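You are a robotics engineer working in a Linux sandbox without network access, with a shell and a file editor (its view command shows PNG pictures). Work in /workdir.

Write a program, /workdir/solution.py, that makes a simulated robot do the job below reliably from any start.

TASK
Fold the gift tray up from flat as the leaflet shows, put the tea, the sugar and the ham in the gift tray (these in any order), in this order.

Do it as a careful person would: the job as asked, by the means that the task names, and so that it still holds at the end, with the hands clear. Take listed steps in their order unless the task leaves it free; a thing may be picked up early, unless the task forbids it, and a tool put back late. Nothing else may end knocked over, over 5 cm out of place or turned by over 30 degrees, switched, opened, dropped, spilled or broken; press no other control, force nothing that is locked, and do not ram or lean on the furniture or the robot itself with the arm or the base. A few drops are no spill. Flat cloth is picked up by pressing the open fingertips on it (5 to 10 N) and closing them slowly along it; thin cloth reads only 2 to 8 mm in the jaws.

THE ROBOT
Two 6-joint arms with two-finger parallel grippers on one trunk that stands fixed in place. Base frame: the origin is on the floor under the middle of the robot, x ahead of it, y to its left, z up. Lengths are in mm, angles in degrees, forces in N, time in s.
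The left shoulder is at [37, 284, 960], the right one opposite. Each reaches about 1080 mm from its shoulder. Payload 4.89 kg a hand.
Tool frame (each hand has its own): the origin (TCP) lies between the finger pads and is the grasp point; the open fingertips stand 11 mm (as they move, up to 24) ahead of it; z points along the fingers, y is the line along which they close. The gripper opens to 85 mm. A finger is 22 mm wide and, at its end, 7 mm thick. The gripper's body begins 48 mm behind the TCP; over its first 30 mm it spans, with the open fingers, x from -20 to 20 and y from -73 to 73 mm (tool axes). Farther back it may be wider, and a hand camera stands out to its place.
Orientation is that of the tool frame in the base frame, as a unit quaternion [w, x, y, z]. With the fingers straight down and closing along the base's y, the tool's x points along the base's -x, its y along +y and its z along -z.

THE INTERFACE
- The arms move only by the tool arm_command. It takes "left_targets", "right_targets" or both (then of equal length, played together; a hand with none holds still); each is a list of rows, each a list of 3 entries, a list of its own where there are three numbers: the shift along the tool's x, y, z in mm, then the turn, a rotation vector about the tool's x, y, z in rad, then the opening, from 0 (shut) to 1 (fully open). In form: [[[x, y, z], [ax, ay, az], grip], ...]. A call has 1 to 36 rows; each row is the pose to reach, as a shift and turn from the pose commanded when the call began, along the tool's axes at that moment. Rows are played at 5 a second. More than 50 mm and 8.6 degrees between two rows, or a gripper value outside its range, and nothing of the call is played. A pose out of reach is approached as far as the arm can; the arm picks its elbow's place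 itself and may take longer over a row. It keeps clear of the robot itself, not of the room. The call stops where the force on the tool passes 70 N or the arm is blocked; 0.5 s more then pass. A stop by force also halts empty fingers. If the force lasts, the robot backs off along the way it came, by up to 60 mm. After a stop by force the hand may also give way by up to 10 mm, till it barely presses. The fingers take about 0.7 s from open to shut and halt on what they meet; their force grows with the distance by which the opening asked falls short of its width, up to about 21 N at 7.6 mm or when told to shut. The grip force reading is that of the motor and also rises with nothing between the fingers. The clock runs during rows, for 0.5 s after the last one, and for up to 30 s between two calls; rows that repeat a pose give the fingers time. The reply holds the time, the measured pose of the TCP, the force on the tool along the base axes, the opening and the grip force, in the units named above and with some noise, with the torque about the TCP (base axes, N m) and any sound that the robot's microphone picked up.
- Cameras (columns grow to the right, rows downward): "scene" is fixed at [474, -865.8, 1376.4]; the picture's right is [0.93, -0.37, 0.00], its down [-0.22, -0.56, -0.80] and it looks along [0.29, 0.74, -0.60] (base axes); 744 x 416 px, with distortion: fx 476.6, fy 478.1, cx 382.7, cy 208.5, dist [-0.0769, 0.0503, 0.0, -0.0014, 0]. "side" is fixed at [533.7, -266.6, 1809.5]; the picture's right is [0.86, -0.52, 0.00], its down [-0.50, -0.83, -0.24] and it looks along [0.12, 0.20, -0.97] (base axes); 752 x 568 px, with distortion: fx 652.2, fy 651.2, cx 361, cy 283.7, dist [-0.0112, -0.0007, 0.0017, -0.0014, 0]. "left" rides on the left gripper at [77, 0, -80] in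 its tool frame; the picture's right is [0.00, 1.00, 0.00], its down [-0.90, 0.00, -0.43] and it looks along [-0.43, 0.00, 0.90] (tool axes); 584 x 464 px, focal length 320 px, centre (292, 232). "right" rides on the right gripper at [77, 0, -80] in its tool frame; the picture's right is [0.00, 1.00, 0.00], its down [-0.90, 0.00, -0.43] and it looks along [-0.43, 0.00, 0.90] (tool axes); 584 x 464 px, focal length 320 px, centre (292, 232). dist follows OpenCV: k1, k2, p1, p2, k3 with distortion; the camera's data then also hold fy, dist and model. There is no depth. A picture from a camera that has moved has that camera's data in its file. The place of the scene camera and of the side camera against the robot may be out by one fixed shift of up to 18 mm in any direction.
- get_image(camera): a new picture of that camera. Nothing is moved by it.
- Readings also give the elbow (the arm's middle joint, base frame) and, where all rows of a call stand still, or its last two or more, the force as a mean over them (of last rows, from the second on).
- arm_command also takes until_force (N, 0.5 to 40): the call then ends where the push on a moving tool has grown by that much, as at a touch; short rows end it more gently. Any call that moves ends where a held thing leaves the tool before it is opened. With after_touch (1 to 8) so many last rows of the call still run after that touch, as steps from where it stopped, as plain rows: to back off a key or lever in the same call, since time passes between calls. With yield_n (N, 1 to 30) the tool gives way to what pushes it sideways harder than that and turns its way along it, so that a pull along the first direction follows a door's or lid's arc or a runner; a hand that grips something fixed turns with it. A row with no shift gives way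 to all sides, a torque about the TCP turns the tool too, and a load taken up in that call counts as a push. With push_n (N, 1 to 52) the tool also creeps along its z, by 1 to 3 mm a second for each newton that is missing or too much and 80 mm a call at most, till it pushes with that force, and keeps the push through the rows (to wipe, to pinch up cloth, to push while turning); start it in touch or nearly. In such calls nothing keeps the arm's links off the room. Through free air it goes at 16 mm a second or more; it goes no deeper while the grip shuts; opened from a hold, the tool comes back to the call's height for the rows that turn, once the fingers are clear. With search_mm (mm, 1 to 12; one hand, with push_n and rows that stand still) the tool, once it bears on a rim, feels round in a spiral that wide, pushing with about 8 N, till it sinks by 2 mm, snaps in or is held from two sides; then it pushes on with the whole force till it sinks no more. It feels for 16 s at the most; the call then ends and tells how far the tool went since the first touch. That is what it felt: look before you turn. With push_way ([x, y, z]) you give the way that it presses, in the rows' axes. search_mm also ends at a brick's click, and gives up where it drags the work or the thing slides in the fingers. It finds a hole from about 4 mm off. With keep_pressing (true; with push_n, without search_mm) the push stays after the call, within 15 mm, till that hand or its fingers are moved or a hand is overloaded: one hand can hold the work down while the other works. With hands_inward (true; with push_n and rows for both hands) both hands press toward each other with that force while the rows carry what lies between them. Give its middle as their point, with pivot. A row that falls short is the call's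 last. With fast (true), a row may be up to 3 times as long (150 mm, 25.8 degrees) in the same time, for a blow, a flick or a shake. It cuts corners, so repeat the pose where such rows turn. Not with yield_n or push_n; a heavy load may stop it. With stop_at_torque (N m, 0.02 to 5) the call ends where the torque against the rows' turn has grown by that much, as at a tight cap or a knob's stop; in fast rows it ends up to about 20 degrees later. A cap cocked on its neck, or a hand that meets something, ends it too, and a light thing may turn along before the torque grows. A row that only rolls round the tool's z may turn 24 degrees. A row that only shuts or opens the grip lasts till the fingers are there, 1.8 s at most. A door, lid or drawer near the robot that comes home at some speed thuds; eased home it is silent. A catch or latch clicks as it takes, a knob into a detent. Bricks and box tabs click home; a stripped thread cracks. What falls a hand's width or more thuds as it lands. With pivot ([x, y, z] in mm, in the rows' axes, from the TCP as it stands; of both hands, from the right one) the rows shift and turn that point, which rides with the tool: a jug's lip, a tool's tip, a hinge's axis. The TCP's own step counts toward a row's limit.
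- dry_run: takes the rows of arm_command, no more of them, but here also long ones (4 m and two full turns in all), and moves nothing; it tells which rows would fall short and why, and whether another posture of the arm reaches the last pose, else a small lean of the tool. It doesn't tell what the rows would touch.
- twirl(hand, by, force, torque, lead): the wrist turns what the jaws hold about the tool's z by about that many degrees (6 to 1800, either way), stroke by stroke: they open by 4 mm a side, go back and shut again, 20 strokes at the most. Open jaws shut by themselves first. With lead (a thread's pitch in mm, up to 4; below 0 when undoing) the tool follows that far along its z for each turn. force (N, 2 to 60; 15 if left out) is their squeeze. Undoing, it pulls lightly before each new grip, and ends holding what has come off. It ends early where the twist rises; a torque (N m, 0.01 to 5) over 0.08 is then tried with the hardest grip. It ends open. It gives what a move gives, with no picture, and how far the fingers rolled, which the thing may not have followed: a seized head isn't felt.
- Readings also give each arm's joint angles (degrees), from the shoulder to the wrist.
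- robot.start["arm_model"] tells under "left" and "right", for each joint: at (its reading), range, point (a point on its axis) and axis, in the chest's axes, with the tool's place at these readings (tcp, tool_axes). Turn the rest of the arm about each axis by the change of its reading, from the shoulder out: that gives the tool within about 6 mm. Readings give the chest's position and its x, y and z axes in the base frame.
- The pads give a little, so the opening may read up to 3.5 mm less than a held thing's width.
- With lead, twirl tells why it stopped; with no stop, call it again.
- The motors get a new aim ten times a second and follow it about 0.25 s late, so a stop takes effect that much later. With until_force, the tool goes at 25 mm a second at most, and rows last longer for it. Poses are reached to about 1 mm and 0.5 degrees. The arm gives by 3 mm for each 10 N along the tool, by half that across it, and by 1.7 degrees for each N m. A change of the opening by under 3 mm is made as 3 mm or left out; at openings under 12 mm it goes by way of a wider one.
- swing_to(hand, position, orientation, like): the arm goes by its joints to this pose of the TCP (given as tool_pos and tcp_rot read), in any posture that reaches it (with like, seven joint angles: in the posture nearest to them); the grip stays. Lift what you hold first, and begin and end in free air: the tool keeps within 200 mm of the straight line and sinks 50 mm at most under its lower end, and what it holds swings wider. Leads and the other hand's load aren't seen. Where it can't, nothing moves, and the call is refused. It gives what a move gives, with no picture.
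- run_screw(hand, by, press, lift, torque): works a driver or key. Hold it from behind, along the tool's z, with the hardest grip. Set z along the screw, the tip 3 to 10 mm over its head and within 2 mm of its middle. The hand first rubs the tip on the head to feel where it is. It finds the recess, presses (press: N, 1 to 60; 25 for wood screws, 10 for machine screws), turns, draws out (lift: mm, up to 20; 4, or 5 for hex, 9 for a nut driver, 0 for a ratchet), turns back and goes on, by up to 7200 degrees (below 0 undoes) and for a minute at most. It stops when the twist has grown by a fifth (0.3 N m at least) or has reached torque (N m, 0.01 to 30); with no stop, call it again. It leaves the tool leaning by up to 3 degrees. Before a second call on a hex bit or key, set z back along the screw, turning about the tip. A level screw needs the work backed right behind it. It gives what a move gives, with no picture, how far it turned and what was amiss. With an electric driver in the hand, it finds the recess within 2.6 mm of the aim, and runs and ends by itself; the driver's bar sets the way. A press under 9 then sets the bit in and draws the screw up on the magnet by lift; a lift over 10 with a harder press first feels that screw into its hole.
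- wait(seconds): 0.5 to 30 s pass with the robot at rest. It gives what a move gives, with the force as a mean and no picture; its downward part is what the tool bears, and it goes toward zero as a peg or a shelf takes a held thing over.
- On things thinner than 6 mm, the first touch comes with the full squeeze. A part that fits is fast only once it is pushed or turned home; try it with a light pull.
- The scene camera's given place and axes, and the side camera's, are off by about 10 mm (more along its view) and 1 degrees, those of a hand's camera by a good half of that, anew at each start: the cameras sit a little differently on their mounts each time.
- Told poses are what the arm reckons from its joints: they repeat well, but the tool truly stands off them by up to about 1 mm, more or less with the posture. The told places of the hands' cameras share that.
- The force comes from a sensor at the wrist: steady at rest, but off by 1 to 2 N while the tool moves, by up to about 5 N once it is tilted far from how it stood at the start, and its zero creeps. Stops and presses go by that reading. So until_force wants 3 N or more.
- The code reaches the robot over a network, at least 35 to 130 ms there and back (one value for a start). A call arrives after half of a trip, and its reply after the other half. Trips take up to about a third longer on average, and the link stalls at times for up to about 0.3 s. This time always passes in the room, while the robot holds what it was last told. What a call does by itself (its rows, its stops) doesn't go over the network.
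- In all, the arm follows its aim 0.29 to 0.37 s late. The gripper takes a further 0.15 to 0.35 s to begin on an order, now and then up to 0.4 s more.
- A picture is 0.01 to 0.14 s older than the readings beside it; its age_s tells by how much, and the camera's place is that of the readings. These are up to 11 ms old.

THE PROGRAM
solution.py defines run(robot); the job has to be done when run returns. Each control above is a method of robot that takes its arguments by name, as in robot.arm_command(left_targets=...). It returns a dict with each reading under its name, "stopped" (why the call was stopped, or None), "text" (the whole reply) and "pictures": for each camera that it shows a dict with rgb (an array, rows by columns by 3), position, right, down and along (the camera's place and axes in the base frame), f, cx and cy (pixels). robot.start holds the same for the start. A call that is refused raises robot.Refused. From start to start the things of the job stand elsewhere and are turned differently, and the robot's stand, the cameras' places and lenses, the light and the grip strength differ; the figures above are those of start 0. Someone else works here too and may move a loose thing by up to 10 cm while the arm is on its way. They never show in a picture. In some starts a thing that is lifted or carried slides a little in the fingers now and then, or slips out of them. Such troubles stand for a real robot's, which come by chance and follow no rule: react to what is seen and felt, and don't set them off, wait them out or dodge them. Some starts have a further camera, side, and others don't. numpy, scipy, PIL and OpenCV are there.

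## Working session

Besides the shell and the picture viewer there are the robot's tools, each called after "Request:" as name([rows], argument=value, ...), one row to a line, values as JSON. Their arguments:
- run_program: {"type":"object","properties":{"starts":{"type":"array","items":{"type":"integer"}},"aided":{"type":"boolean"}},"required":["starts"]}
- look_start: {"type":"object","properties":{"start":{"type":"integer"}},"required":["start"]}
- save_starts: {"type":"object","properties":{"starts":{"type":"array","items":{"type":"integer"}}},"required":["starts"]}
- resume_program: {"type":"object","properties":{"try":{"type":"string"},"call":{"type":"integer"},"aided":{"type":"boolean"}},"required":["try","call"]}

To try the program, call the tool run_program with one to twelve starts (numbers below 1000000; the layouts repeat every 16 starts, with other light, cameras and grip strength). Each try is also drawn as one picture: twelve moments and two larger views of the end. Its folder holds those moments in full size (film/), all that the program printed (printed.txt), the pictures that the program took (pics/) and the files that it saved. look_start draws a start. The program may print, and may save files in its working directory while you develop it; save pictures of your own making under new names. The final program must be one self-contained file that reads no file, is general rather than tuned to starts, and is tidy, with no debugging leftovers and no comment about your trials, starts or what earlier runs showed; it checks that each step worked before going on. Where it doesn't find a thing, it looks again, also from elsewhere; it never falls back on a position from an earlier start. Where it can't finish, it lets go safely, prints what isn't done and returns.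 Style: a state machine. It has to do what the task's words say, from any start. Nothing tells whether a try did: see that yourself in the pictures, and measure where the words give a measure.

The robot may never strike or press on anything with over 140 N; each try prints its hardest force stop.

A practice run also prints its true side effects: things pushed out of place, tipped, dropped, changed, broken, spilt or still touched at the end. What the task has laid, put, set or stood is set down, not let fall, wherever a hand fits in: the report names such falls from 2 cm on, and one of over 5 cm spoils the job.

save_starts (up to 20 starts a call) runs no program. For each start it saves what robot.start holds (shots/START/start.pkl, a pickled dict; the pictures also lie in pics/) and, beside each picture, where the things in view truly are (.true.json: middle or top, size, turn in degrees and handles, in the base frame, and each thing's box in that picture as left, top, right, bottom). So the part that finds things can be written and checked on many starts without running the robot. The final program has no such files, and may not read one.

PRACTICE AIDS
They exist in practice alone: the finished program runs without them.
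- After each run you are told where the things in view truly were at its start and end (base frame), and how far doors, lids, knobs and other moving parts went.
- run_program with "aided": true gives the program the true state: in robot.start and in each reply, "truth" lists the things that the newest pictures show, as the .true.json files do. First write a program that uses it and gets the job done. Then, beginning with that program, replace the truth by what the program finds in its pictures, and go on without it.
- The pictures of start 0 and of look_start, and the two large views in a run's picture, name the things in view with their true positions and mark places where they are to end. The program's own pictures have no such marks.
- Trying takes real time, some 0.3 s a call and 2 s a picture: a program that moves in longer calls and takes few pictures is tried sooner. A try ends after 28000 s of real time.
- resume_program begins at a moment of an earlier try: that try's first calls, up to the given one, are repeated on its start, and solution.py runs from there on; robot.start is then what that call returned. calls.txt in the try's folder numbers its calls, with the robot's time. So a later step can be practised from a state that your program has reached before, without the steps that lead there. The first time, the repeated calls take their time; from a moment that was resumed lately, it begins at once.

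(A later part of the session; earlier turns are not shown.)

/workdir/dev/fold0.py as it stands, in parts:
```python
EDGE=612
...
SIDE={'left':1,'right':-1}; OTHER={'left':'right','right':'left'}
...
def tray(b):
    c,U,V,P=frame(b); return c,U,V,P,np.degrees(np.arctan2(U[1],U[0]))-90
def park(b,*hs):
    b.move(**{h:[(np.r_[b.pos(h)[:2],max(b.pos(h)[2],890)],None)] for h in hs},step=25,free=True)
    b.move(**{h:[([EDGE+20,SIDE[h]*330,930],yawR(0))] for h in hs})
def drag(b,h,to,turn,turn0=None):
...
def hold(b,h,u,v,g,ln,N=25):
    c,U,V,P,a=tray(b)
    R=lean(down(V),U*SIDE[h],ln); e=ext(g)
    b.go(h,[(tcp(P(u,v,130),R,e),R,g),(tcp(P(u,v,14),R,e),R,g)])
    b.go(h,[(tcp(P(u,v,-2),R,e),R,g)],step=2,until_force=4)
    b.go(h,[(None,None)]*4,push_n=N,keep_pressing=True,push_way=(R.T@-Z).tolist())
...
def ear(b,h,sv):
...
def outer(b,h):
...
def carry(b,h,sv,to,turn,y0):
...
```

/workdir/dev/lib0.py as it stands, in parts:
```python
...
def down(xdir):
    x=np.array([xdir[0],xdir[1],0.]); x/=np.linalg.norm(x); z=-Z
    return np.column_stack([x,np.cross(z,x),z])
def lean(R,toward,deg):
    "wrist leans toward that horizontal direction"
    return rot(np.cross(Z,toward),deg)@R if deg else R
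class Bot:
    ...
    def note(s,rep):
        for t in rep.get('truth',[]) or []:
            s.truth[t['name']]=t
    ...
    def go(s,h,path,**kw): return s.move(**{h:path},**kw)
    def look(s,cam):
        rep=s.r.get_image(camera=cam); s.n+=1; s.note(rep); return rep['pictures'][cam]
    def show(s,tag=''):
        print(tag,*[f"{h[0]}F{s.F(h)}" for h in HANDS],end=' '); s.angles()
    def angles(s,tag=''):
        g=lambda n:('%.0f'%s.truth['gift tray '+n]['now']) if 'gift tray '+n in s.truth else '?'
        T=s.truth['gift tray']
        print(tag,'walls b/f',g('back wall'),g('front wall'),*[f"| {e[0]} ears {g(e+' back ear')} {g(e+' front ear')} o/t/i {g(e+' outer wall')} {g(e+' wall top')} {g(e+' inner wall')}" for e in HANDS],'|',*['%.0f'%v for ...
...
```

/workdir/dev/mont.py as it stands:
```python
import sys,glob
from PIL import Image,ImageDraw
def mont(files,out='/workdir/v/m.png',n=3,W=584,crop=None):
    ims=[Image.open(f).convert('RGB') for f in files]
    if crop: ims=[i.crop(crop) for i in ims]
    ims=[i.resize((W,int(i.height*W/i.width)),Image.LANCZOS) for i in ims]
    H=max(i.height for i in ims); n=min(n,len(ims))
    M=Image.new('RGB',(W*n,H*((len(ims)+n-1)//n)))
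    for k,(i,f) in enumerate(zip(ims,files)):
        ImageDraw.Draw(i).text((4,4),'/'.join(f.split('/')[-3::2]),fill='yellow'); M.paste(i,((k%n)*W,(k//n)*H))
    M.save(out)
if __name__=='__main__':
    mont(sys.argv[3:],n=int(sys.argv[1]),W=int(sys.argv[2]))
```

View /workdir/start0/pics/000_side.png

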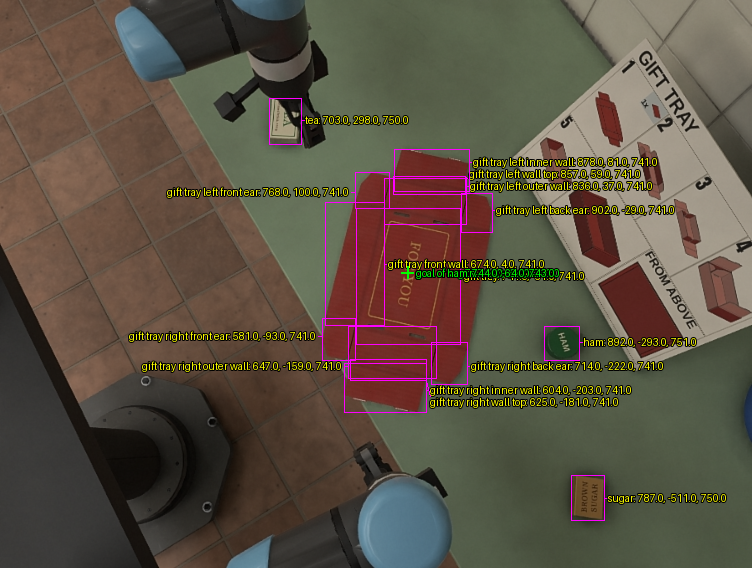

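```bash
cd /workdir; cat runs/012_start7/printed.txt | cut -c1-220 | tail -70; ls runs/012_start7 runs/012_start7/pics; cat runs/013_start7/printed.txt | cut -c1-220; cat runs/014_start7/printed.txt | cut -c1-200
```

```text
dragged | l d[-0.3  0.2  0. ] F[ 0.  -0.1  0.1] | r d[0. 0. 0.] F[ 1.6  3.5 11.2]  {} [742.0, -39.0, 741.0] -95.0 0
after drag {} [741.0, -41.0, 741.0] -95.0 0
dragged | l d[-0.4  0.2  0. ] F[-0.2  0.2  0.2] | r d[0. 0. 0.] F[-0.6 -4.4 10.9]  {} [758.0, 37.0, 741.0] -83.0 0
after drag {} [758.0, 37.0, 741.0] -83.0 0
dragged | l d[-0.3  0.1  0. ] F[-0.6 -0.3 -0.1] | r d[0. 0. 0.] F[1.8 4.  9.5]  {} [745.0, 8.0, 741.0] -87.0 0
after drag {} [744.0, 7.0, 741.0] -87.0 0
dragged | l d[-0.3  0.2 -0.1] F[-0.4 -0.1 -0.1] | r d[0. 0. 0.] F[ 1.9  4.6 13.1]  {} [700.0, -41.0, 741.0] -89.0 0
after drag {} [699.0, -43.0, 741.0] -89.0 0
wall | l d[-0.6 -0.1  6.2] F[-3.9 -1.   6. ] | r d[2.  0.4 0.3] F[-2.  -0.7 23.5]  {'front': 134.3} [701.0, -42.0, 741.0] -89.0 0
released {'front': 79.1} [701.0, -42.0, 741.0] -89.0 0
gripped | l d[-0.2  0.2  0.4] F[-0.1 -0.3 -0.5] | r d[-0.3 -0.1 -0.7] F[0.3 0.1 0.5]  {'front': 89.7} [694.0, -42.0, 742.0] -89.0 0
2.8
turned | l d[-0.2  0.2  0.4] F[-0.2 -0.4 -0.3] | r d[-0.4  0.5 -0.7] F[ 0.2  0.  -0.3]  {'front': 89.9} [697.0, 0.0, 742.0] 90.0 0
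after carry {'front': 79.2} [696.0, 0.0, 741.0] 90.0 0
wall | l d[-0.  -0.1  6.1] F[-4.1 -0.9  5.5] | r d[ 1.7  0.6 -0.2] F[-1.9 -0.5 23.3]  {'back': 134.1, 'front': 79.1} [699.0, 1.0, 741.0] 89.0 0
released {'back': 69.3, 'front': 79.1} [699.0, 1.0, 741.0] 89.0 0
ear | l d[-0.4  0.   1.7] F[0.4 0.8 0.3] | r d[0.2 0.  0. ] F[-6.6 -2.5 24.8]  {'back': 66.1, 'front': 79.1, 'Rback ear': 143.8} [698.0, 1.0, 741.0] 90.0 0
released {'back': 64.9, 'front': 79.1, 'Rback ear': 75.2} [698.0, 1.0, 741.0] 90.0 0
ear | l d[-0.4 -0.1  2.1] F[-0.9  0.6 -0.4] | r d[0.3 0.1 0. ] F[-6.  -2.3 24.8]  {'back': 64.9, 'front': 74.5, 'Rback ear': 75.2, 'Rfront ear': 144.7} [699.0, 1.0, 741.0] 90.0 0
released {'back': 64.9, 'front': 73.5, 'Rback ear': 75.2, 'Rfront ear': 75.0} [699.0, 1.0, 741.0] 90.0 0
ear | l d[0.1 0.  0. ] F[-6.1  2.3 25.1] | r d[ 0.8 -0.   1.1] F[ 0.4 -0.9 -0.5]  {'back': 66.3, 'front': 73.5, 'Lback ear': 141.8, 'Rback ear': 75.2, 'Rfront ear': 75.0} [699.0, 0.0, 741.0] 90.0 0
released {'back': 65.9, 'front': 73.5, 'Lback ear': 73.5, 'Rback ear': 75.2, 'Rfront ear': 75.0} [699.0, 0.0, 741.0] 90.0 0
ear | l d[ 0.3 -0.1  0. ] F[-5.6  2.  24.7] | r d[ 0.9 -0.2  0.1] F[-1.1 -0.7  0. ]  {'back': 65.9, 'front': 75.0, 'Lback ear': 73.5, 'Lfront ear': 150.8, 'Rback ear': 75.2, 'Rfront ear': 75.0} [699.0, 0.0, 741.0] 90.0 0
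released {'back': 65.9, 'front': 73.3, 'Lback ear': 73.5, 'Lfront ear': 78.5, 'Rback ear': 75.2, 'Rfront ear': 75.0} [699.0, 0.0, 741.0] 90.0 0
gripped | l d[ 0.4 -0.5  0.1] F[-0.1 -0.1 -0.3] | r d[-0.3  0.4  2.1] F[-0.2  0.2  2.4]  {'back': 65.9, 'front': 90.0, 'Lback ear': 73.4, 'Lfront ear': 78.4, 'Rback ear': 75.1, 'Rfront ear': 74.9} [707.0, 0.0, 741.0] 90.
2.8
turned | l d[ 0.5 -0.5  0.1] F[ 0.1  0.  -0.3] | r d[-0.5  0.3  1.4] F[ 0.5 -0.4 -0.1]  {'back': 65.8, 'front': 89.7, 'Lback ear': 73.2, 'Lfront ear': 78.4, 'Rback ear': 75.0, 'Rfront ear': 74.9} [697.0, 0.0, 742.0] 125.
after carry {'back': 65.8, 'front': 79.5, 'Lback ear': 73.2, 'Lfront ear': 78.4, 'Rback ear': 75.0, 'Rfront ear': 74.9} [697.0, -1.0, 741.0] 125.0 0
outer | l d[-0.1 -0.8  0.6] F[-1.3  2.1 -0.7] | r d[0.2 0.  0. ] F[-6.8 -2.5 24.3]  {'back': 65.8, 'front': 79.5, 'Lback ear': 73.2, 'Lfront ear': 78.4, 'Rback ear': 75.0, 'Rfront ear': 74.9, 'Rinner': 7.2, 'Router': 25.
outer | l d[ 1.  -1.1  0.9] F[-1.1  1.9 -1. ] | r d[0.3 0.  0. ] F[-6.7 -2.5 24.1]  {'back': 65.8, 'front': 76.6, 'Lback ear': 73.2, 'Lfront ear': 78.4, 'Rback ear': 75.0, 'Rfront ear': 78.3, 'Rinner': 6.9, 'Router': 54.
outer | l d[ 0.4 -0.7  0.6] F[-1.2  1.3 -0.6] | r d[0.3 0.  0. ] F[-6.6 -2.5 24.1]  {'back': 65.7, 'front': 75.1, 'Lback ear': 73.2, 'Lfront ear': 78.4, 'Rback ear': 82.4, 'Rfront ear': 84.7, 'Rinner': 6.5, 'Router': 74.
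outer | l d[ 0.7 -0.5  0.5] F[-1.7  2.1 -0.7] | r d[0.4 0.1 0. ] F[-6.2 -2.3 24.1]  {'back': 65.7, 'front': 75.1, 'Lback ear': 73.2, 'Lfront ear': 78.4, 'Rback ear': 96.9, 'Rfront ear': 101.4, 'Rinner': 7.6, 'Router': 93
released {'back': 65.7, 'front': 75.1, 'Lback ear': 73.2, 'Lfront ear': 78.4, 'Rback ear': 75.2, 'Rfront ear': 75.0, 'Rinner': 1.4, 'Router': 45.5, 'Rwall top': 9.1} [697.0, 0.0, 741.0] 125.0 0
gripped | l d[ 0.5 -0.8  1.4] F[-0.4 -0.7  2.7] | r d[ 1.2 -0.2 -1.3] F[0.1 0.5 0. ]  {'back': 65.7, 'front': 89.6, 'Lback ear': 73.1, 'Lfront ear': 78.3, 'Rback ear': 75.1, 'Rfront ear': 86.0, 'Rinner': 1.3, 'Router': 4
2.8
turned | l d[ 0.7 -0.5  0.9] F[-0.1  0.2  0. ] | r d[ 1.3 -0.2 -1.4] F[0.  0.3 0.2]  {'back': 65.7, 'front': 89.7, 'Lback ear': 73.0, 'Lfront ear': 78.3, 'Rback ear': 74.8, 'Rfront ear': 86.0, 'Rinner': 1.2, 'Router': 39
after carry {'back': 65.7, 'front': 79.5, 'Lback ear': 73.0, 'Lfront ear': 78.3, 'Rback ear': 74.8, 'Rfront ear': 75.1, 'Rinner': 1.2, 'Router': 39.8, 'Rwall top': 1.1} [699.0, 1.0, 741.0] 55.0 0
outer | l d[ 0.3 -0.1  0. ] F[-5.9  2.7 24.7] | r d[ 0.5 -0.6 -0.7] F[-0.1  0.1 -3.2]  {'back': 65.7, 'front': 79.5, 'Lback ear': 73.0, 'Lfront ear': 78.3, 'Linner': 7.1, 'Louter': 25.2, 'Lwall top': 8.1, 'Rback ear': 74
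outer | l d[ 0.3 -0.1  0. ] F[-5.9  2.8 24.3] | r d[ 0.2 -0.9 -1. ] F[-0.9  0.  -3.7]  {'back': 65.7, 'front': 78.6, 'Lback ear': 73.0, 'Lfront ear': 79.3, 'Linner': 6.9, 'Louter': 53.7, 'Lwall top': 7.9, 'Rback ear': 74
outer | l d[ 0.4 -0.1  0. ] F[-5.3  2.5 24.3] | r d[ 0.  -0.4 -0.5] F[-0.6 -0.9 -1.9]  {'back': 65.6, 'front': 76.6, 'Lback ear': 82.1, 'Lfront ear': 85.0, 'Linner': 6.8, 'Louter': 74.2, 'Lwall top': 7.7, 'Rback ear': 74
outer | l d[ 0.4 -0.1  0. ] F[-5.5  2.8 24.4] | r d[-0.3 -0.8 -0.5] F[-1.1 -1.  -2.6]  {'back': 65.6, 'front': 76.5, 'Lback ear': 96.7, 'Lfront ear': 102.4, 'Linner': 7.6, 'Louter': 93.0, 'Lwall top': 9.1, 'Rback ear': 7
released {'back': 65.6, 'front': 76.5, 'Lback ear': 73.5, 'Lfront ear': 78.5, 'Linner': 1.4, 'Louter': 45.5, 'Lwall top': 9.1, 'Rback ear': 74.8, 'Rfront ear': 75.0, 'Rinner': 1.2, 'Router': 39.8, 'Rwall top': 1.1} [699.
gripped | l d[ 0.2 -0.4  0.6] F[0.2 0.  1.7] | r d[-0.3 -0.1  0.5] F[-0.2  0.1  0. ]  {'back': 65.5, 'front': 89.5, 'Lback ear': 73.4, 'Lfront ear': 86.1, 'Linner': 1.4, 'Louter': 43.2, 'Lwall top': 1.3, 'Rback ear': 74.
2.8
turned | l d[0.2 0.  0.1] F[ 0.  -0.3  0. ] | r d[-0.2 -0.1  0.5] F[-0.4  0.2 -0.1]  {'back': 65.5, 'front': 89.9, 'Lback ear': 73.2, 'Lfront ear': 86.4, 'Linner': 1.3, 'Louter': 42.4, 'Lwall top': 1.2, 'Rback ear': 74.7
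after carry {'back': 65.5, 'front': 79.5, 'Lback ear': 73.2, 'Lfront ear': 78.6, 'Linner': 1.3, 'Louter': 42.4, 'Lwall top': 1.2, 'Rback ear': 74.7, 'Rfront ear': 75.1, 'Rinner': 1.2, 'Router': 39.3, 'Rwall top': 1.0} [7
runs/012_start7:
calls.txt
film
film.png
pics
printed.txt
solution.py

runs/012_start7/pics:
000_left.json
000_left.png
000_right.json
000_right.png
000_scene.json
000_scene.png
000_side.json
000_side.png
011_side.json
011_side.png
019_side.json
019_side.png
027_side.json
027_side.png
036_side.json
036_side.png
060_side.json
060_side.png
075_side.json
075_side.png
076_scene.json
076_scene.png
105_side.json
105_side.png
106_scene.json
106_scene.png
113_side.json
113_side.png
126_scene.json
126_scene.png
136_side.json
136_side.png
149_scene.json
149_scene.png
159_side.json
159_side.png
162_side.json
162_side.png
163_scene.json
163_scene.png
up lF[-0.5  1.1  0.1] rF[-7.5 -1.9 25.9]  walls b/f 66 75 | l ears 73 78 o/t/i 42 1 1 | r ears 89 89 o/t/i 88 4 4 | 743 -1 741 90.0  
over 100 lF[-0.4  1.7  0. ] rF[-7.4 -1.9 26. ]  walls b/f 66 75 | l ears 73 78 o/t/i 42 1 1 | r ears 98 103 o/t/i 94 10 9 | 743 -1 741 90.0  
over 115 lF[ 0.   2.3 -0.1] rF[-7.2 -1.9 26. ]  walls b/f 66 75 | l ears 73 78 o/t/i 42 1 1 | r ears 102 111 o/t/i 95 14 12 | 743 -1 741 90.0  
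over 130 lF[1.3 2.1 1.3] rF[-7.2 -2.  25.8]  walls b/f 66 74 | l ears 73 78 o/t/i 42 1 1 | r ears 106 115 o/t/i 96 20 14 | 743 -1 741 90.0  
over 145 lF[0.8 1.2 2.6] rF[-7.1 -1.8 25.7]  walls b/f 66 72 | l ears 73 78 o/t/i 42 1 1 | r ears 109 115 o/t/i 97 30 14 | 743 -1 741 90.0  
over 160 lF[0.4 0.2 3.9] rF[-6.9 -1.9 25.6]  walls b/f 67 71 | l ears 73 78 o/t/i 42 1 1 | r ears 115 114 o/t/i 97 43 14 | 743 -1 741 90.0  
over 175 lF[-0.2 -1.8  7.8] rF[-6.6 -1.7 25.3]  walls b/f 68 71 | l ears 73 78 o/t/i 42 1 1 | r ears 117 114 o/t/i 97 39 29 | 743 -1 741 90.0  
down 65 55 w68.4 lF[ 0.5 -5.  11.3] rF[-6.3 -1.6 25.3]  walls b/f 67 70 | l ears 73 78 o/t/i 42 1 1 | r ears 111 106 o/t/i 94 28 51 | 743 -1 741 90.0  
down 66 47 w59.2 lF[-0.1 -0.5  5.6] rF[-6.7 -1.4 25.6]  walls b/f 66 70 | l ears 73 78 o/t/i 42 1 1 | r ears 94 87 o/t/i 83 31 53 | 743 -1 741 90.0  
down 70 40 w53.6 lF[ 0.1 -0.7  6.9] rF[-6.4 -1.6 25.1]  walls b/f 66 71 | l ears 73 78 o/t/i 42 1 1 | r ears 99 90 o/t/i 86 30 52 | 743 0 741 90.0  
down 75 33 w47.6 lF[-1.4  0.7 11.7] rF[-5.9 -1.3 25.1]  walls b/f 66 71 | l ears 73 78 o/t/i 42 1 1 | r ears 101 93 o/t/i 89 28 53 | 743 0 741 90.0  
down 82 27 w46.8 lF[-2.8  0.5 17.6] rF[-5.4 -1.4 24.8]  walls b/f 66 71 | l ears 73 78 o/t/i 42 1 1 | r ears 98 89 o/t/i 88 21 63 | 743 0 741 90.0  
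down 89 22 w47.2 lF[-2.8 -2.6 19.7] rF[-5.1 -1.3 24.8]  walls b/f 67 71 | l ears 73 78 o/t/i 42 1 1 | r ears 96 88 o/t/i 87 12 76 | 743 0 741 90.0  
down 95 18 w47.2 lF[-2.  -5.3 23.7] rF[-5.1 -0.9 24.5]  walls b/f 67 71 | l ears 73 78 o/t/i 42 1 1 | r ears 94 88 o/t/i 85 9 81 | 743 0 741 90.0  
down 99 18 w48.0 lF[-1.9 -2.3 19.2] rF[-5.3 -0.9 24.9]  walls b/f 68 71 | l ears 73 78 o/t/i 42 1 1 | r ears 97 88 o/t/i 87 9 82 | 743 0 741 90.0  
opened lF[-1.4 -7.5 19.4] rF[-5.  -0.9 24.6]  walls b/f 69 71 | l ears 73 78 o/t/i 42 1 1 | r ears 91 87 o/t/i 84 9 85 | 743 0 741 90.0  
up lF[-0.4 -0.2 -0.4] rF[-6.  -1.8 25.4]  walls b/f 69 71 | l ears 73 78 o/t/i 42 1 1 | r ears 75 75 o/t/i 74 19 46 | 743 -1 741 90.0  
 walls b/f 69 71 | l ears 73 78 o/t/i 42 1 1 | r ears 75 75 o/t/i 55 19 46 | 743 -1 741 90.0  
dragged lF[-0.2 -0.1  0. ] rF[ 3.2  3.6 11.5]  walls b/f 0 0 | l ears 0 0 o/t/i 0 0 -0 | r ears 0 0 o/t/i 0 0 -0 | 701 -39 741 -93.0  
after drag walls b/f 0 0 | l ears 0 0 o/t/i 0 0 -0 | r ears 0 0 o/t/i 0 0 -0 | 700 -40 741 -93.0  
wall 146 lF[-4.9  0.7  9.1] rF[-1.3 -0.7 23.8]  walls b/f 0 135 | l ears 0 -1 o/t/i 0 0 0 | r ears 0 -1 o/t/i 0 -0 -0 | 702 -39 741 -94.0  
  after [2] lF[-4.6  0.4  9.2] rF[-1.3 -0.8 23.7]  walls b/f 0 135 | l ears 0 -1 o/t/i 0 0 -0 | r ears 0 -1 o/t/i 0 -0 -0 | 702 -39 741 -94.0  
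  released walls b/f 0 76 | l ears 0 -1 o/t/i 0 0 -0 | r ears 0 -1 o/t/i 0 -0 -0 | 702 -39 741 -94.0  
wall 146 lF[-9.2  1.4 10.2] rF[-0.5 -0.7 23.5]  walls b/f 0 136 | l ears 0 -3 o/t/i 0 0 -0 | r ears 0 -3 o/t/i 0 -0 -0 | 702 -39 741 -94.0  
  after [5] lF[-8.7  1.1 10.4] rF[-0.5 -0.8 23.5]  walls b/f 0 136 | l ears 0 -3 o/t/i 0 0 -0 | r ears 0 -3 o/t/i 0 -0 -0 | 702 -39 741 -94.0  
  released walls b/f 0 80 | l ears 0 -1 o/t/i 0 0 -0 | r ears 0 -1 o/t/i 0 -0 -0 | 702 -39 741 -94.0  
wall 146 lF[-9.3  1.3 10.5] rF[-0.4 -0.6 23.4]  walls b/f 0 136 | l ears 0 -3 o/t/i 0 0 -0 | r ears 0 -3 o/t/i 0 -0 -0 | 702 -39 741 -94.0  
  after [10] lF[-8.7  1.2 10.6] rF[-0.3 -1.1 25.3]  walls b/f 0 136 | l ears 0 -4 o/t/i 0 0 -0 | r ears 0 -4 o/t/i 0 -0 -0 | 702 -39 741 -94.0  
  released walls b/f 0 81 | l ears 0 -1 o/t/i 0 -0 -0 | r ears 0 -1 o/t/i 0 -0 -0 | 702 -39 741 -94.0  
wall 146 lF[-8.7 -0.8 10.3] rF[-0.2 -1.1 25.2]  walls b/f 0 136 | l ears 0 -3 o/t/i 0 0 -0 | r ears 0 -3 o/t/i 0 -0 -0 | 702 -39 741 -94.0  
  after [30] lF[-7.8 -0.5 10.1] rF[ 0.7 -0.8 24.8]  walls b/f 0 136 | l ears 0 -3 o/t/i 0 -0 -0 | r ears 0 -3 o/t/i 0 -0 -0 | 702 -39 741 -94.0  
  released walls b/f 0 81 | l ears 0 -1 o/t/i 0 -0 -0 | r ears 0 -1 o/t/i 0 -0 -0 | 702 -39 741 -94.0  
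wall 146 lF[-7.6  0.1  9.8] rF[ 0.9 -0.9 24.9]  walls b/f 0 136 | l ears 0 -2 o/t/i 0 -0 -0 | r ears 0 -2 o/t/i 0 -0 -0 | 702 -39 741 -94.0  
  after [30, 30] lF[-7.2  0.   9.5] rF[ 1.7 -0.9 24.4]  walls b/f 0 136 | l ears 0 -3 o/t/i 0 -0 -0 | r ears -0 -3 o/t/i 0 -0 -0 | 703 -39 741 -94.0  
  released walls b/f 0 81 | l ears -0 -1 o/t/i 0 -0 -0 | r ears -0 -1 o/t/i 0 -0 -0 | 703 -39 741 -94.0  
30 s later walls b/f 0 81 | l ears -0 -1 o/t/i 0 -0 -0 | r ears -0 -1 o/t/i 0 -0 -0 | 703 -39 741 -94.0  
gripped lF[-0.1 -0.1 -0.4] rF[0.  0.  0.1]  walls b/f 0 90 | l ears 0 -1 o/t/i 0 0 0 | r ears -0 -1 o/t/i 0 -0 -0 | 695 -39 742 -94.0  
2.8
turned lF[-0.4 -0.4 -0.3] rF[-0.2 -0.2  0. ]  walls b/f -0 90 | l ears 0 -1 o/t/i 0 0 0 | r ears -0 -1 o/t/i 0 0 0 | 697 1 742 90.0  
after carry walls b/f -0 81 | l ears 0 -1 o/t/i 0 0 0 | r ears -0 -1 o/t/i 0 0 0 | 697 0 741 90.0  
wall 160 lF[-14.3   0.1  22. ] rF[ 0.7 -0.4 24.5]  walls b/f 143 81 | l ears -17 -1 o/t/i -0 0 0 | r ears -17 -1 o/t/i 0 0 0 | 699 1 741 89.0  
  after [] lF[-14.3   0.1  22. ] rF[ 0.7 -0.4 24.5]  walls b/f 143 81 | l ears -17 -1 o/t/i -0 0 0 | r ears -17 -1 o/t/i 0 0 0 | 699 1 741 89.0  
  released walls b/f 74 81 | l ears -5 -1 o/t/i 0 0 0 | r ears -5 -1 o/t/i 0 0 0 | 699 1 741 89.0  
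wall 175 lF[-23.2   3.7  42.8] rF[ 0.4 -0.7 25.4]  walls b/f 151 81 | l ears -42 -1 o/t/i 0 0 0 | r ears -42 -1 o/t/i 0 0 0 | 700 1 741 89.0  
  after [] lF[-23.2   3.7  42.8] rF[ 0.4 -0.7 25.4]  walls b/f 151 81 | l ears -42 -1 o/t/i 0 0 0 | r ears -42 -1 o/t/i 0 0 0 | 700 1 741 89.0  
  released walls b/f 82 81 | l ears -29 -1 o/t/i 0 0 0 | r ears -29 -1 o/t/i 0 0 0 | 700 1 741 89.0  
wall 175 lF[-19.5   1.4  37. ] rF[ 1.7 -0.3 23.7]  walls b/f 160 81 | l ears -76 -1 o/t/i 0 0 0 | r ears -76 -1 o/t/i 0 0 0 | 700 1 741 89.0  
  after [10] lF[-18.4   1.2  36.8] rF[ 2.6 -0.4 23.7]  walls b/f 161 81 | l ears -78 -1 o/t/i 0 0 0 | r ears -78 -1 o/t/i 0 0 0 | 700 1 741 89.0  
  released walls b/f 96 81 | l ears -44 -1 o/t/i 0 0 0 | r ears -44 -1 o/t/i 0 0 0 | 700 1 741 89.0  
30 s later walls b/f 96 81 | l ears -44 -1 o/t/i 0 0 0 | r ears -44 -1 o/t/i -0 0 0 | 700 1 741 89.0  
```

```bash
cd /workdir; cat shots/7/pics/000_side.true.json | head -c 6000
```

```text
{"time_s": 0.0, "things": [{"name": "gift tray", "centre": [773.0, 26.0, 741.0], "size": [216.0, 133.0, 3.0], "yaw": -101.0, "tilt": 0, "foot_top_z": [740.0, 743.0], "box": [330, 226, 400, 334]}, {"name": "tea", "centre": [889.0, 367.0, 750.0], "size": [88.0, 50.0, 21.0], "yaw": 179.0, "tilt": 0, "foot_top_z": [740.0, 761.0], "box": [308, 439, 355, 472]}, {"name": "gift tray inside", "top": [777.0, 25.0, 743.0], "size": [172.0, 106.0], "yaw": -101.0}, {"name": "sugar", "centre": [723.0, -334.0, 750.0], "size": [60.0, 44.0, 21.0], "yaw": 2.0, "tilt": 0, "foot_top_z": [740.0, 761.0], "box": [348, 92, 380, 120]}, {"name": "ham", "centre": [810.0, -284.0, 751.0], "size": [52.0, 52.0, 23.0], "yaw": -43.0, "tilt": 0, "foot_top_z": [740.0, 763.0], "box": [314, 121, 339, 149]}, {"name": "gift tray left front ear", "centre":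 [707.0, 175.0, 741.0], "handles": [[716.0, 199.0, 741.0]], "moves": "turns", "axis": [0.98, -0.19, 0.0], "pivot": [700.0, 147.0, 741.0], "now": 0.0, "shut_open": [90.0, 0.0], "box": [396, 333, 421, 364]}, {"name": "gift tray right front ear", "centre": [656.0, -89.0, 741.0], "handles": [[656.0, -114.0, 741.0]], "moves": "turns", "axis": [-0.98, 0.19, 0.0], "pivot": [660.0, -59.0, 741.0], "now": 0.0, "shut_open": [90.0, 0.0], "box": [401, 201, 425, 232]}, {"name": "gift tray front wall", "centre": [680.0, 44.0, 741.0], "moves": "turns", "axis": [0.19, 0.98, 0.0], "pivot": [708.0, 38.0, 741.0], "now": 0.0, "shut_open": [90.0, 0.0], "box": [396, 230, 426, 334]}, {"name": "gift tray left inner wall", "centre": [810.0, 220.0, 741.0], "handles": [[814.0, 238.0, 741.0]], "moves": "turns", "axis": [0.98, -0.19, 0.0], "pivot": [805.0, 193.0, 741.0], "now": 0.0, "shut_open": [90.0, 0.0], "box": [330, 362, 392, 392]}, {"name": "gift tray left wall top", "centre": [804.0, 190.0, 741.0], "moves": "turns", "axis": [0.98, -0.19, 0.0], "pivot": [804.0, 186.0, 741.0], "now": 0.0, "shut_open": [90.0, 0.0], "box": [330, 358, 392, 364]}, {"name": "gift tray left outer wall", "centre": [798.0, 159.0, 741.0], "moves": "turns", "axis": [0.98, -0.19, 0.0], "pivot": [793.0, 132.0, 741.0], "now": 0.0, "shut_open": [90.0, 0.0], "box": [328, 331, 396, 362]}, {"name": "gift tray right inner wall", "centre": [736.0, -168.0, 741.0], "handles": [[732.0, -187.0, 741.0]], "moves": "turns", "axis": [-0.98, 0.19, 0.0], "pivot": [741.0, -141.0, 741.0], "now": 0.0, "shut_open": [90.0, 0.0], "box": [338, 171, 400, 199]}, {"name": "gift tray right wall top", "centre": [741.0, -138.0, 741.0], "moves": "turns", "axis": [-0.98, 0.19, 0.0], "pivot": [742.0, -135.0, 741.0], "now": 0.0, "shut_open": [90.0, 0.0], "box":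 [338, 197, 400, 203]}, {"name": "gift tray right outer wall", "centre": [747.0, -108.0, 741.0], "moves": "turns", "axis": [-0.98, 0.19, 0.0], "pivot": [753.0, -81.0, 741.0], "now": 0.0, "shut_open": [90.0, 0.0], "box": [335, 199, 402, 229]}, {"name": "gift tray left back ear", "centre": [889.0, 141.0, 741.0], "handles": [[890.0, 166.0, 741.0]], "moves": "turns", "axis": [0.98, -0.19, 0.0], "pivot": [886.0, 111.0, 741.0], "now": 0.0, "shut_open": [90.0, 0.0], "box": [304, 329, 329, 360]}, {"name": "gift tray right back ear", "centre": [839.0, -124.0, 741.0], "handles": [[830.0, -147.0, 741.0]], "moves": "turns", "axis": [-0.98, 0.19, 0.0], "pivot": [846.0, -95.0, 741.0], "now": 0.0, "shut_open": [90.0, 0.0], "box": [310, 198, 336, 228]}]}
```

```bash
cd /workdir; ls v; ls runs/013_start7/pics; python3 dev/mont.py 2 744 runs/013_start7/pics/*scene.png runs/013_start7/pics/*left.png
```

```text
a.png
b.png
m.png
scene0.png
scene1.png
side0.png
side1.png
165_scene.json
165_scene.png
166_side.json
166_side.png
179_scene.json
179_scene.png
180_left.json
180_left.png
189_scene.json
189_scene.png
190_left.json
190_left.png
196_side.json
196_side.png
197_scene.json
197_scene.png
```

View /workdir/v/m.png

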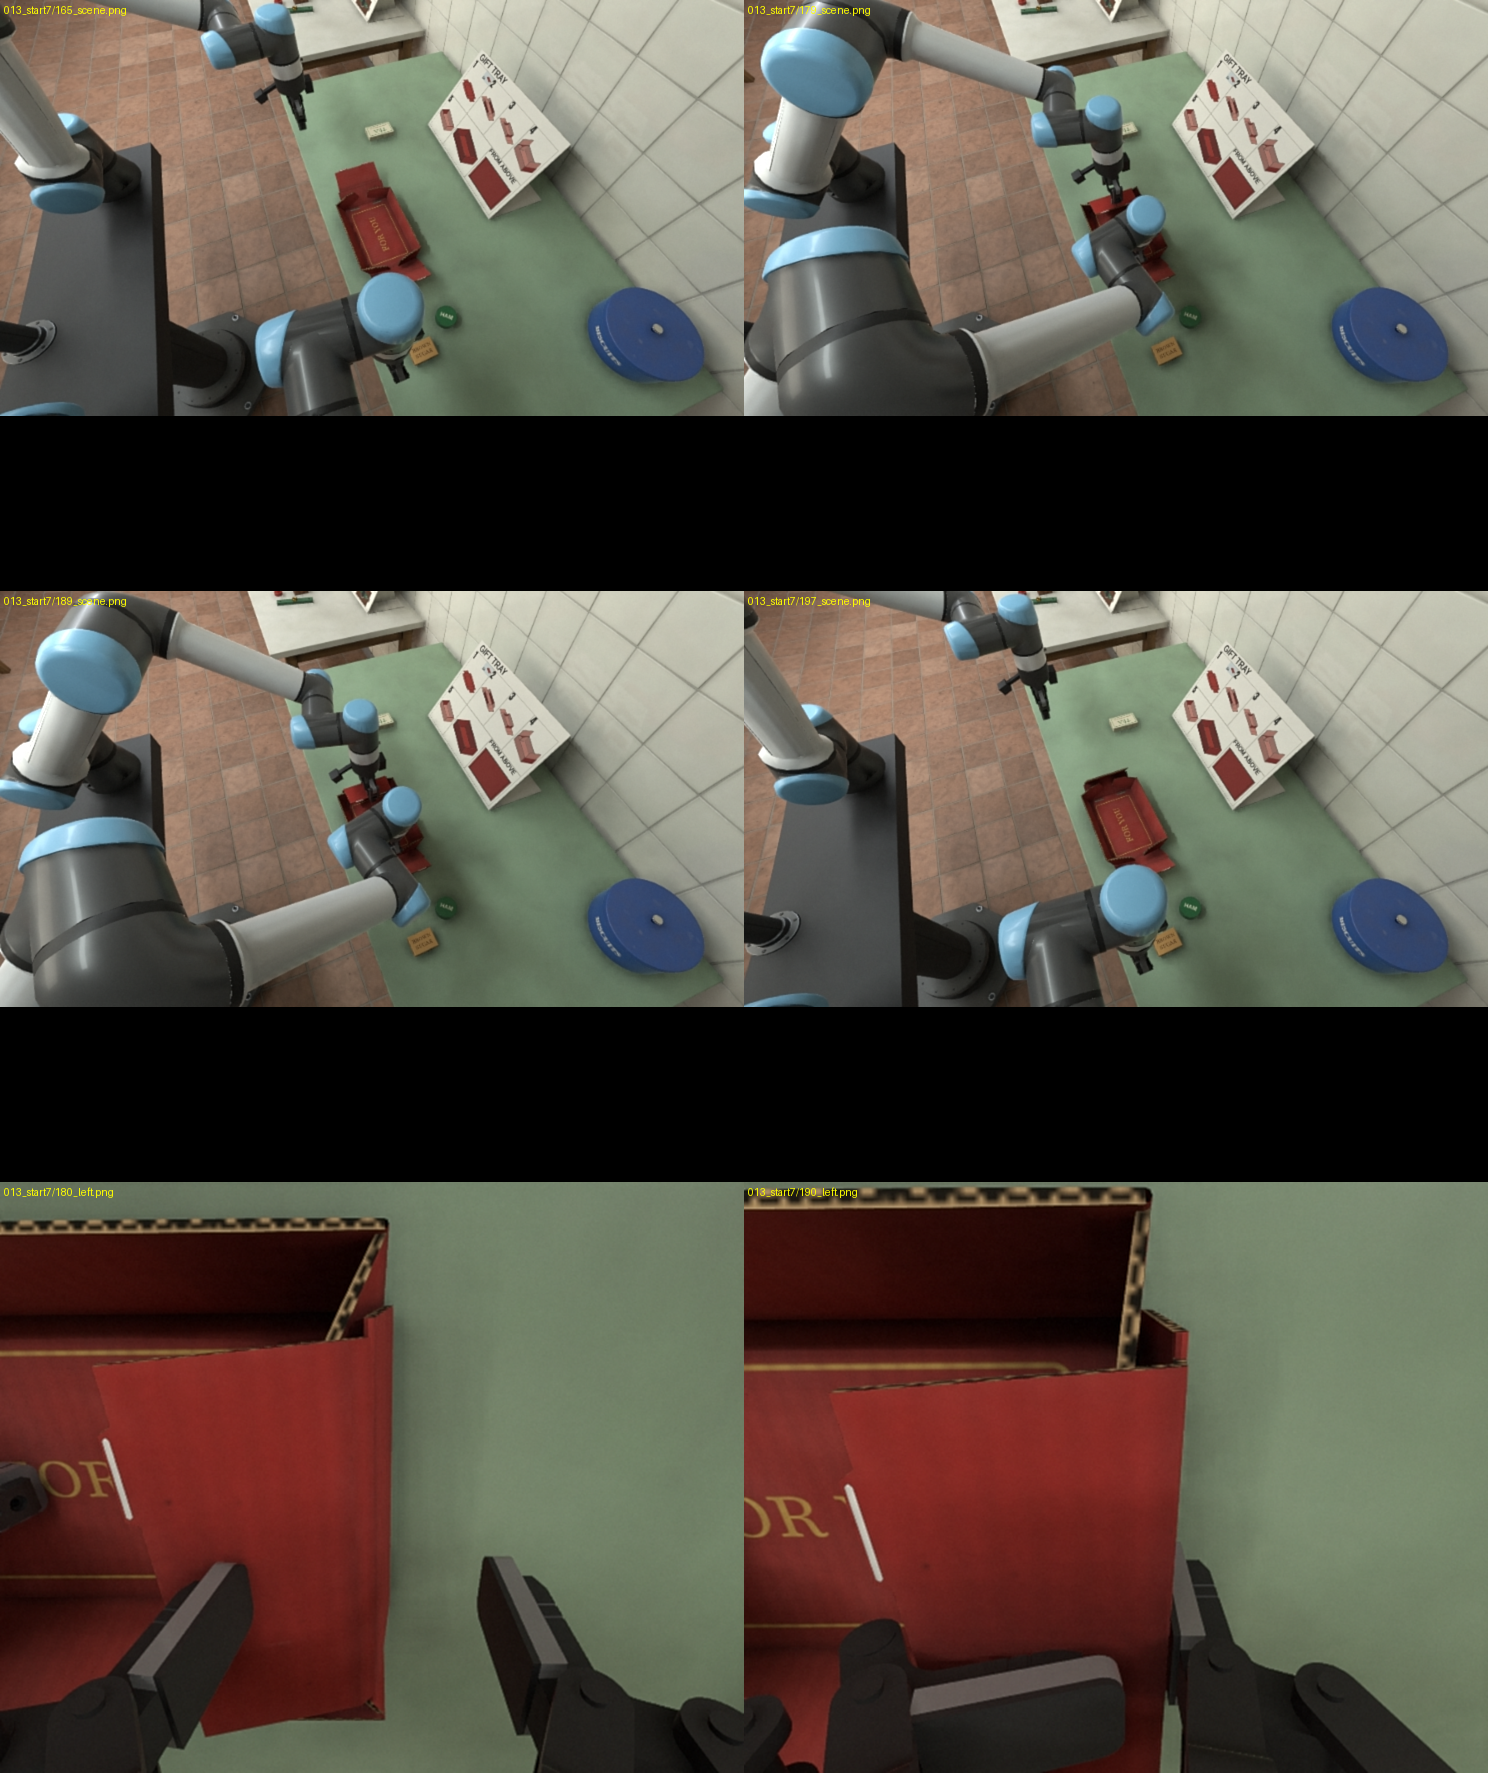

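```bash
cd /workdir/dev; cat > fold1.py <<'EOF'
def wall(b,h,top=146,dwell=8):
    s=SIDE[h]; c,U,V,P,a=tray(b)
    def W(v,z,ln=45):
        R=lean(down(V),V,ln); return (P(60*s,v,z)-24*R[:,2]+11*R[:,0]*np.sign(R[:,0]@V),R,0)
    def at(th,r=42,ln=45):
        t=np.radians(th); return W(66.5+r*np.cos(t)+1.5*np.sin(t),1.5+r*np.sin(t)-1.5*np.cos(t),ln)
    b.go(h,[W(160,100),W(150,25)]); assert not b.go(h,[W(150,-20)],step=5,until_force=8)['stopped']; b.go(h,[W(108,-20)],step=15)
    b.go(h,[at(k) for k in range(0,100,12)]+[at(108,44,40),at(120,46,32),at(130,46,25)],step=7); b.show('wall')
    for th in range(138,top+1,4):
        b.go(h,[at(th,46,25)]*3,step=4); b.show(f'wall {th}')
    b.last=b.r.wait(seconds=dwell); b.note(b.last); b.show('dwelt')
    b.go(h,[at(k,46,25) for k in range(135,74,-15)]+[W(110,70,25),W(130,120,25)],step=15); b.angles('released')
EOF
cat > e13.py <<'EOF'
def run(robot):
    b=Bot(robot); c,U,V,P,a=tray(b)
    park(b,'left','right')
    drag(b,'right',[EDGE+85,-50],-a)
    hold(b,'right',-45,-20,0,15); wall(b,'left',154); park(b,'left','right')
    c,U,V,P,a=tray(b)
    carry(b,'right',1,[EDGE+85,0],180-a,-90)
    hold(b,'right',-45,-5,0,15); wall(b,'left',158); park(b,'left','right'); b.look('side'); b.look('scene')
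    for h in ('left','right'):
        hold(b,OTHER[h],-45*SIDE[h],0,0,15)
        ear(b,h,1); ear(b,h,-1); park(b,'left','right')
    b.look('side'); b.look('scene')
EOF
cat lib0.py fold0.py fold1.py e13.py > ../solution.py
```

```text
(no output)
```

Request:
run_program(starts=[7], aided=true)

```text
start 7: the program ran to its end; ended at 184 s after 74 calls; force stops 0; side effects: none; picture: runs/015_start7/film.png
truly, at the start (base frame, mm): gift tray middle [773.0, 26.0, 741.0], turned -101.0 degrees; tea middle [889.0, 367.0, 750.0], turned 179.0 degrees; gift tray inside top [777.0, 25.0, 743.0], turned -101.0 degrees; sugar middle [723.0, -334.0, 750.0], turned 2.0 degrees; ham middle [810.0, -284.0, 751.0], turned -43.0 degrees; gift tray left front ear middle [707.0, 175.0, 741.0], turned to 0.0 degrees (shut 90.0, open 0.0); gift tray right front ear middle [656.0, -89.0, 741.0], turned to 0.0 degrees (shut 90.0, open 0.0); gift tray front wall middle [680.0, 44.0, 741.0], turned to 0.0 degrees (shut 90.0, open 0.0); gift tray left inner wall middle [810.0, 220.0, 741.0], turned to 0.0 degrees (shut 90.0, open 0.0); gift tray left wall top middle [804.0, 190.0, 741.0], turned to 0.0 degrees (shut 90.0, open 0.0); gift tray left outer wall middle [798.0, 159.0, 741.0], turned to 0.0 degrees (shut 90.0, open 0.0); gift tray right inner wall middle [736.0, -168.0, 741.0], turned to 0.0 degrees (shut 90.0, open 0.0); gift tray right wall top middle [741.0, -138.0, 741.0], turned to 0.0 degrees (shut 90.0, open 0.0); gift tray right outer wall middle [747.0, -108.0, 741.0], turned to 0.0 degrees (shut 90.0, open 0.0); gift tray left back ear middle [889.0, 141.0, 741.0], turned to 0.0 degrees (shut 90.0, open 0.0); gift tray right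 back ear middle [839.0, -124.0, 741.0], turned to 0.0 degrees (shut 90.0, open 0.0)
truly, at the end (base frame, mm): gift tray middle [699.0, 1.0, 741.0], turned 89.0 degrees; tea middle [889.0, 367.0, 750.0], turned 179.0 degrees; gift tray inside top [695.0, 1.0, 743.0], turned 89.0 degrees; sugar middle [723.0, -334.0, 750.0], turned 2.0 degrees; ham middle [810.0, -284.0, 751.0], turned -43.0 degrees; gift tray left inner wall middle [695.0, -196.0, 742.0], turned to 0.0 degrees (shut 90.0, open 0.0); gift tray right inner wall middle [703.0, 199.0, 742.0], turned to 0.0 degrees (shut 90.0, open 0.0); gift tray right wall top middle [703.0, 168.0, 742.0], turned to 0.0 degrees (shut 90.0, open 0.0); gift tray left wall top middle [696.0, -165.0, 742.0], turned to 0.0 degrees (shut 90.0, open 0.0); gift tray right back ear middle [659.0, 112.0, 773.0], turned to 79.7 degrees (shut 90.0, open 0.0); gift tray left back ear middle [654.0, -108.0, 773.0], turned to 79.3 degrees (shut 90.0, open 0.0); gift tray right outer wall middle [702.0, 137.0, 742.0], turned to 0.0 degrees (shut 90.0, open 0.0); gift tray left outer wall middle [697.0, -135.0, 742.0], turned to 0.0 degrees (shut 90.0, open 0.0); gift tray right front ear middle [745.0, 111.0, 773.0], turned to 79.0 degrees (shut 90.0, open 0.0); gift tray left front ear middle [740.0, -109.0, 773.0], turned to 81.2 degrees (shut 90.0, open 0.0); gift tray back wall middle [628.0, 3.0, 769.0], turned to 79.0 degrees (shut 90.0, open 0.0)
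truly, parts that move: gift tray left front ear turns from 90 (shut) to 0 (open) degrees: 0 at the start, -14.9 to 150.5 on the way, 81.2 at the end; gift tray right front ear turns from 90 (shut) to 0 (open) degrees: 0 at the start, -14.9 to 151.7 on the way, 79 at the end; gift tray front wall turns from 90 (shut) to 0 (open) degrees: 0 at the start, 0 to 141.8 on the way, 78 at the end; gift tray left inner wall turns from 90 (shut) to 0 (open) degrees: 0 at the start, 0 to 0 on the way, 0 at the end; gift tray left wall top turns from 90 (shut) to 0 (open) degrees: 0 at the start, 0 to 0 on the way, 0 at the end; gift tray left outer wall turns from 90 (shut) to 0 (open) degrees: 0 at the start, 0 to 0 on the way, 0 at the end; gift tray right inner wall turns from 90 (shut) to 0 (open) degrees: 0 at the start, 0 to 0 on the way, 0 at the end; gift tray right wall top turns from 90 (shut) to 0 (open) degrees: 0 at the start, 0 to 0 on the way, 0 at the end
pped lF[-0.4  0.  -0.1] rF[-0.2  0.2  0.8]  walls b/f 0 90 | l ears 0 -1 o/t/i 0 0 0 | r ears 0 -1 o/t/i 0 -0 -0 | 693 -40 741 -95.0  
2.8
turned lF[0.  0.  0.3] rF[-0.4 -0.2  0. ]  walls b/f 0 90 | l ears 0 -1 o/t/i 0 0 0 | r ears 0 -1 o/t/i 0 0 0 | 697 2 742 90.0  
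after carry walls b/f 0 84 | l ears 0 -1 o/t/i 0 0 0 | r ears 0 -1 o/t/i -0 0 0 | 697 1 742 90.0  
wall lF[-5.8 -1.4  0.8] rF[-1.7  0.2 23.7]  walls b/f 121 84 | l ears 0 -1 o/t/i 0 0 0 | r ears 0 -1 o/t/i 0 0 0 | 700 2 741 89.0  
wall 138 lF[-4.8 -1.2  1.5] rF[-1.4  0.1 23.5]  walls b/f 129 84 | l ears 0 -1 o/t/i 0 0 0 | r ears 0 -1 o/t/i 0 0 0 | 700 2 741 89.0  
wall 142 lF[-3.6 -0.5  2.9] rF[-1.6  0.2 23.8]  walls b/f 132 84 | l ears 0 -1 o/t/i 0 0 0 | r ears 0 -1 o/t/i 0 0 0 | 700 2 741 89.0  
wall 146 lF[-4.3 -0.7  4.1] rF[-1.5  0.1 23.5]  walls b/f 135 84 | l ears -2 -1 o/t/i 0 0 0 | r ears -2 -1 o/t/i -0 0 0 | 700 2 741 89.0  
wall 150 lF[-5.5 -0.4  5.8] rF[-1.4  0.  23.5]  walls b/f 138 84 | l ears -7 -1 o/t/i 0 0 0 | r ears -7 -1 o/t/i -0 0 0 | 700 2 741 89.0  
wall 154 lF[-5.8 -0.1  7.9] rF[-1.   0.1 23.2]  walls b/f 142 84 | l ears -14 -1 o/t/i 0 0 0 | r ears -14 -1 o/t/i -0 0 0 | 700 2 741 89.0  
wall 158 lF[-6.6  0.   9.9] rF[-1.4  2.3 25.1]  walls b/f 144 84 | l ears -21 -1 o/t/i 0 0 0 | r ears -21 -1 o/t/i -0 0 0 | 700 2 741 89.0  
dwelt lF[-5.1 -0.5  8.9] rF[-1.4  2.4 25.3]  walls b/f 145 84 | l ears -24 -1 o/t/i 0 0 0 | r ears -24 -1 o/t/i -0 0 0 | 700 2 741 89.0  
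released walls b/f 86 84 | l ears -10 -1 o/t/i 0 0 0 | r ears -10 -1 o/t/i -0 0 0 | 700 2 741 89.0  
ear lF[ 0.6  1.  -0.2] rF[-6.4 -1.5 24.2]  walls b/f 80 84 | l ears -10 -1 o/t/i 0 0 0 | r ears 153 -1 o/t/i 0 0 0 | 699 1 741 89.0  
released walls b/f 79 84 | l ears -10 -1 o/t/i 0 0 0 | r ears 80 -1 o/t/i 0 0 0 | 700 1 741 89.0  
ear lF[-0.5  0.8  0.3] rF[-4.3 -1.9 23.9]  walls b/f 79 79 | l ears -10 -1 o/t/i 0 0 0 | r ears 80 152 o/t/i -0 0 0 | 700 1 741 89.0  
released walls b/f 79 78 | l ears -10 -1 o/t/i 0 0 0 | r ears 80 79 o/t/i -0 0 0 | 700 1 741 89.0  
ear lF[-6.7  2.2 24.9] rF[ 0.2 -0.8 -0.1]  walls b/f 80 78 | l ears 153 -1 o/t/i 0 0 0 | r ears 80 79 o/t/i 0 0 0 | 700 1 741 89.0  
released walls b/f 79 78 | l ears 79 -1 o/t/i 0 0 0 | r ears 80 79 o/t/i 0 0 0 | 700 1 741 89.0  
ear lF[-5.9  2.3 24.6] rF[-0.9 -0.1  0.2]  walls b/f 79 79 | l ears 79 150 o/t/i 0 0 0 | r ears 80 79 o/t/i 0 0 0 | 700 1 741 89.0  
released walls b/f 79 78 | l ears 79 81 o/t/i 0 0 0 | r ears 80 79 o/t/i 0 0 0 | 700 1 741 89.0
```

```bash
cd /workdir/dev; tail -3 ../runs/015_start7/calls.txt | cut -c1-150; cat > e14.py <<'EOF'
def run(robot):
    b=Bot(robot); b.look('side')
    c,U,V,P,a=tray(b)
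    carry(b,'right',-1,[EDGE+85,0],35-a,-90); hold(b,'right',-35,-10,0,15); outer(b,'left'); park(b,'left','right')
    c,U,V,P,a=tray(b)
    carry(b,'left',-1,[EDGE+85,0],-35-a,90); hold(b,'left',35,-10,0,15); outer(b,'right'); park(b,'left','right')
    c,U,V,P,a=tray(b)
    carry(b,'left',-1,[EDGE+130,0],-a,90); park(b,'left','right')
    b.look('side'); hold(b,'right',-45,0,0,15); b.angles()
EOF
cat lib0.py fold0.py fold1.py e14.py > ../solution.py
```

```text
72 184.3 s arm_command
73 184.3 s get_image
74 184.4 s get_image
```

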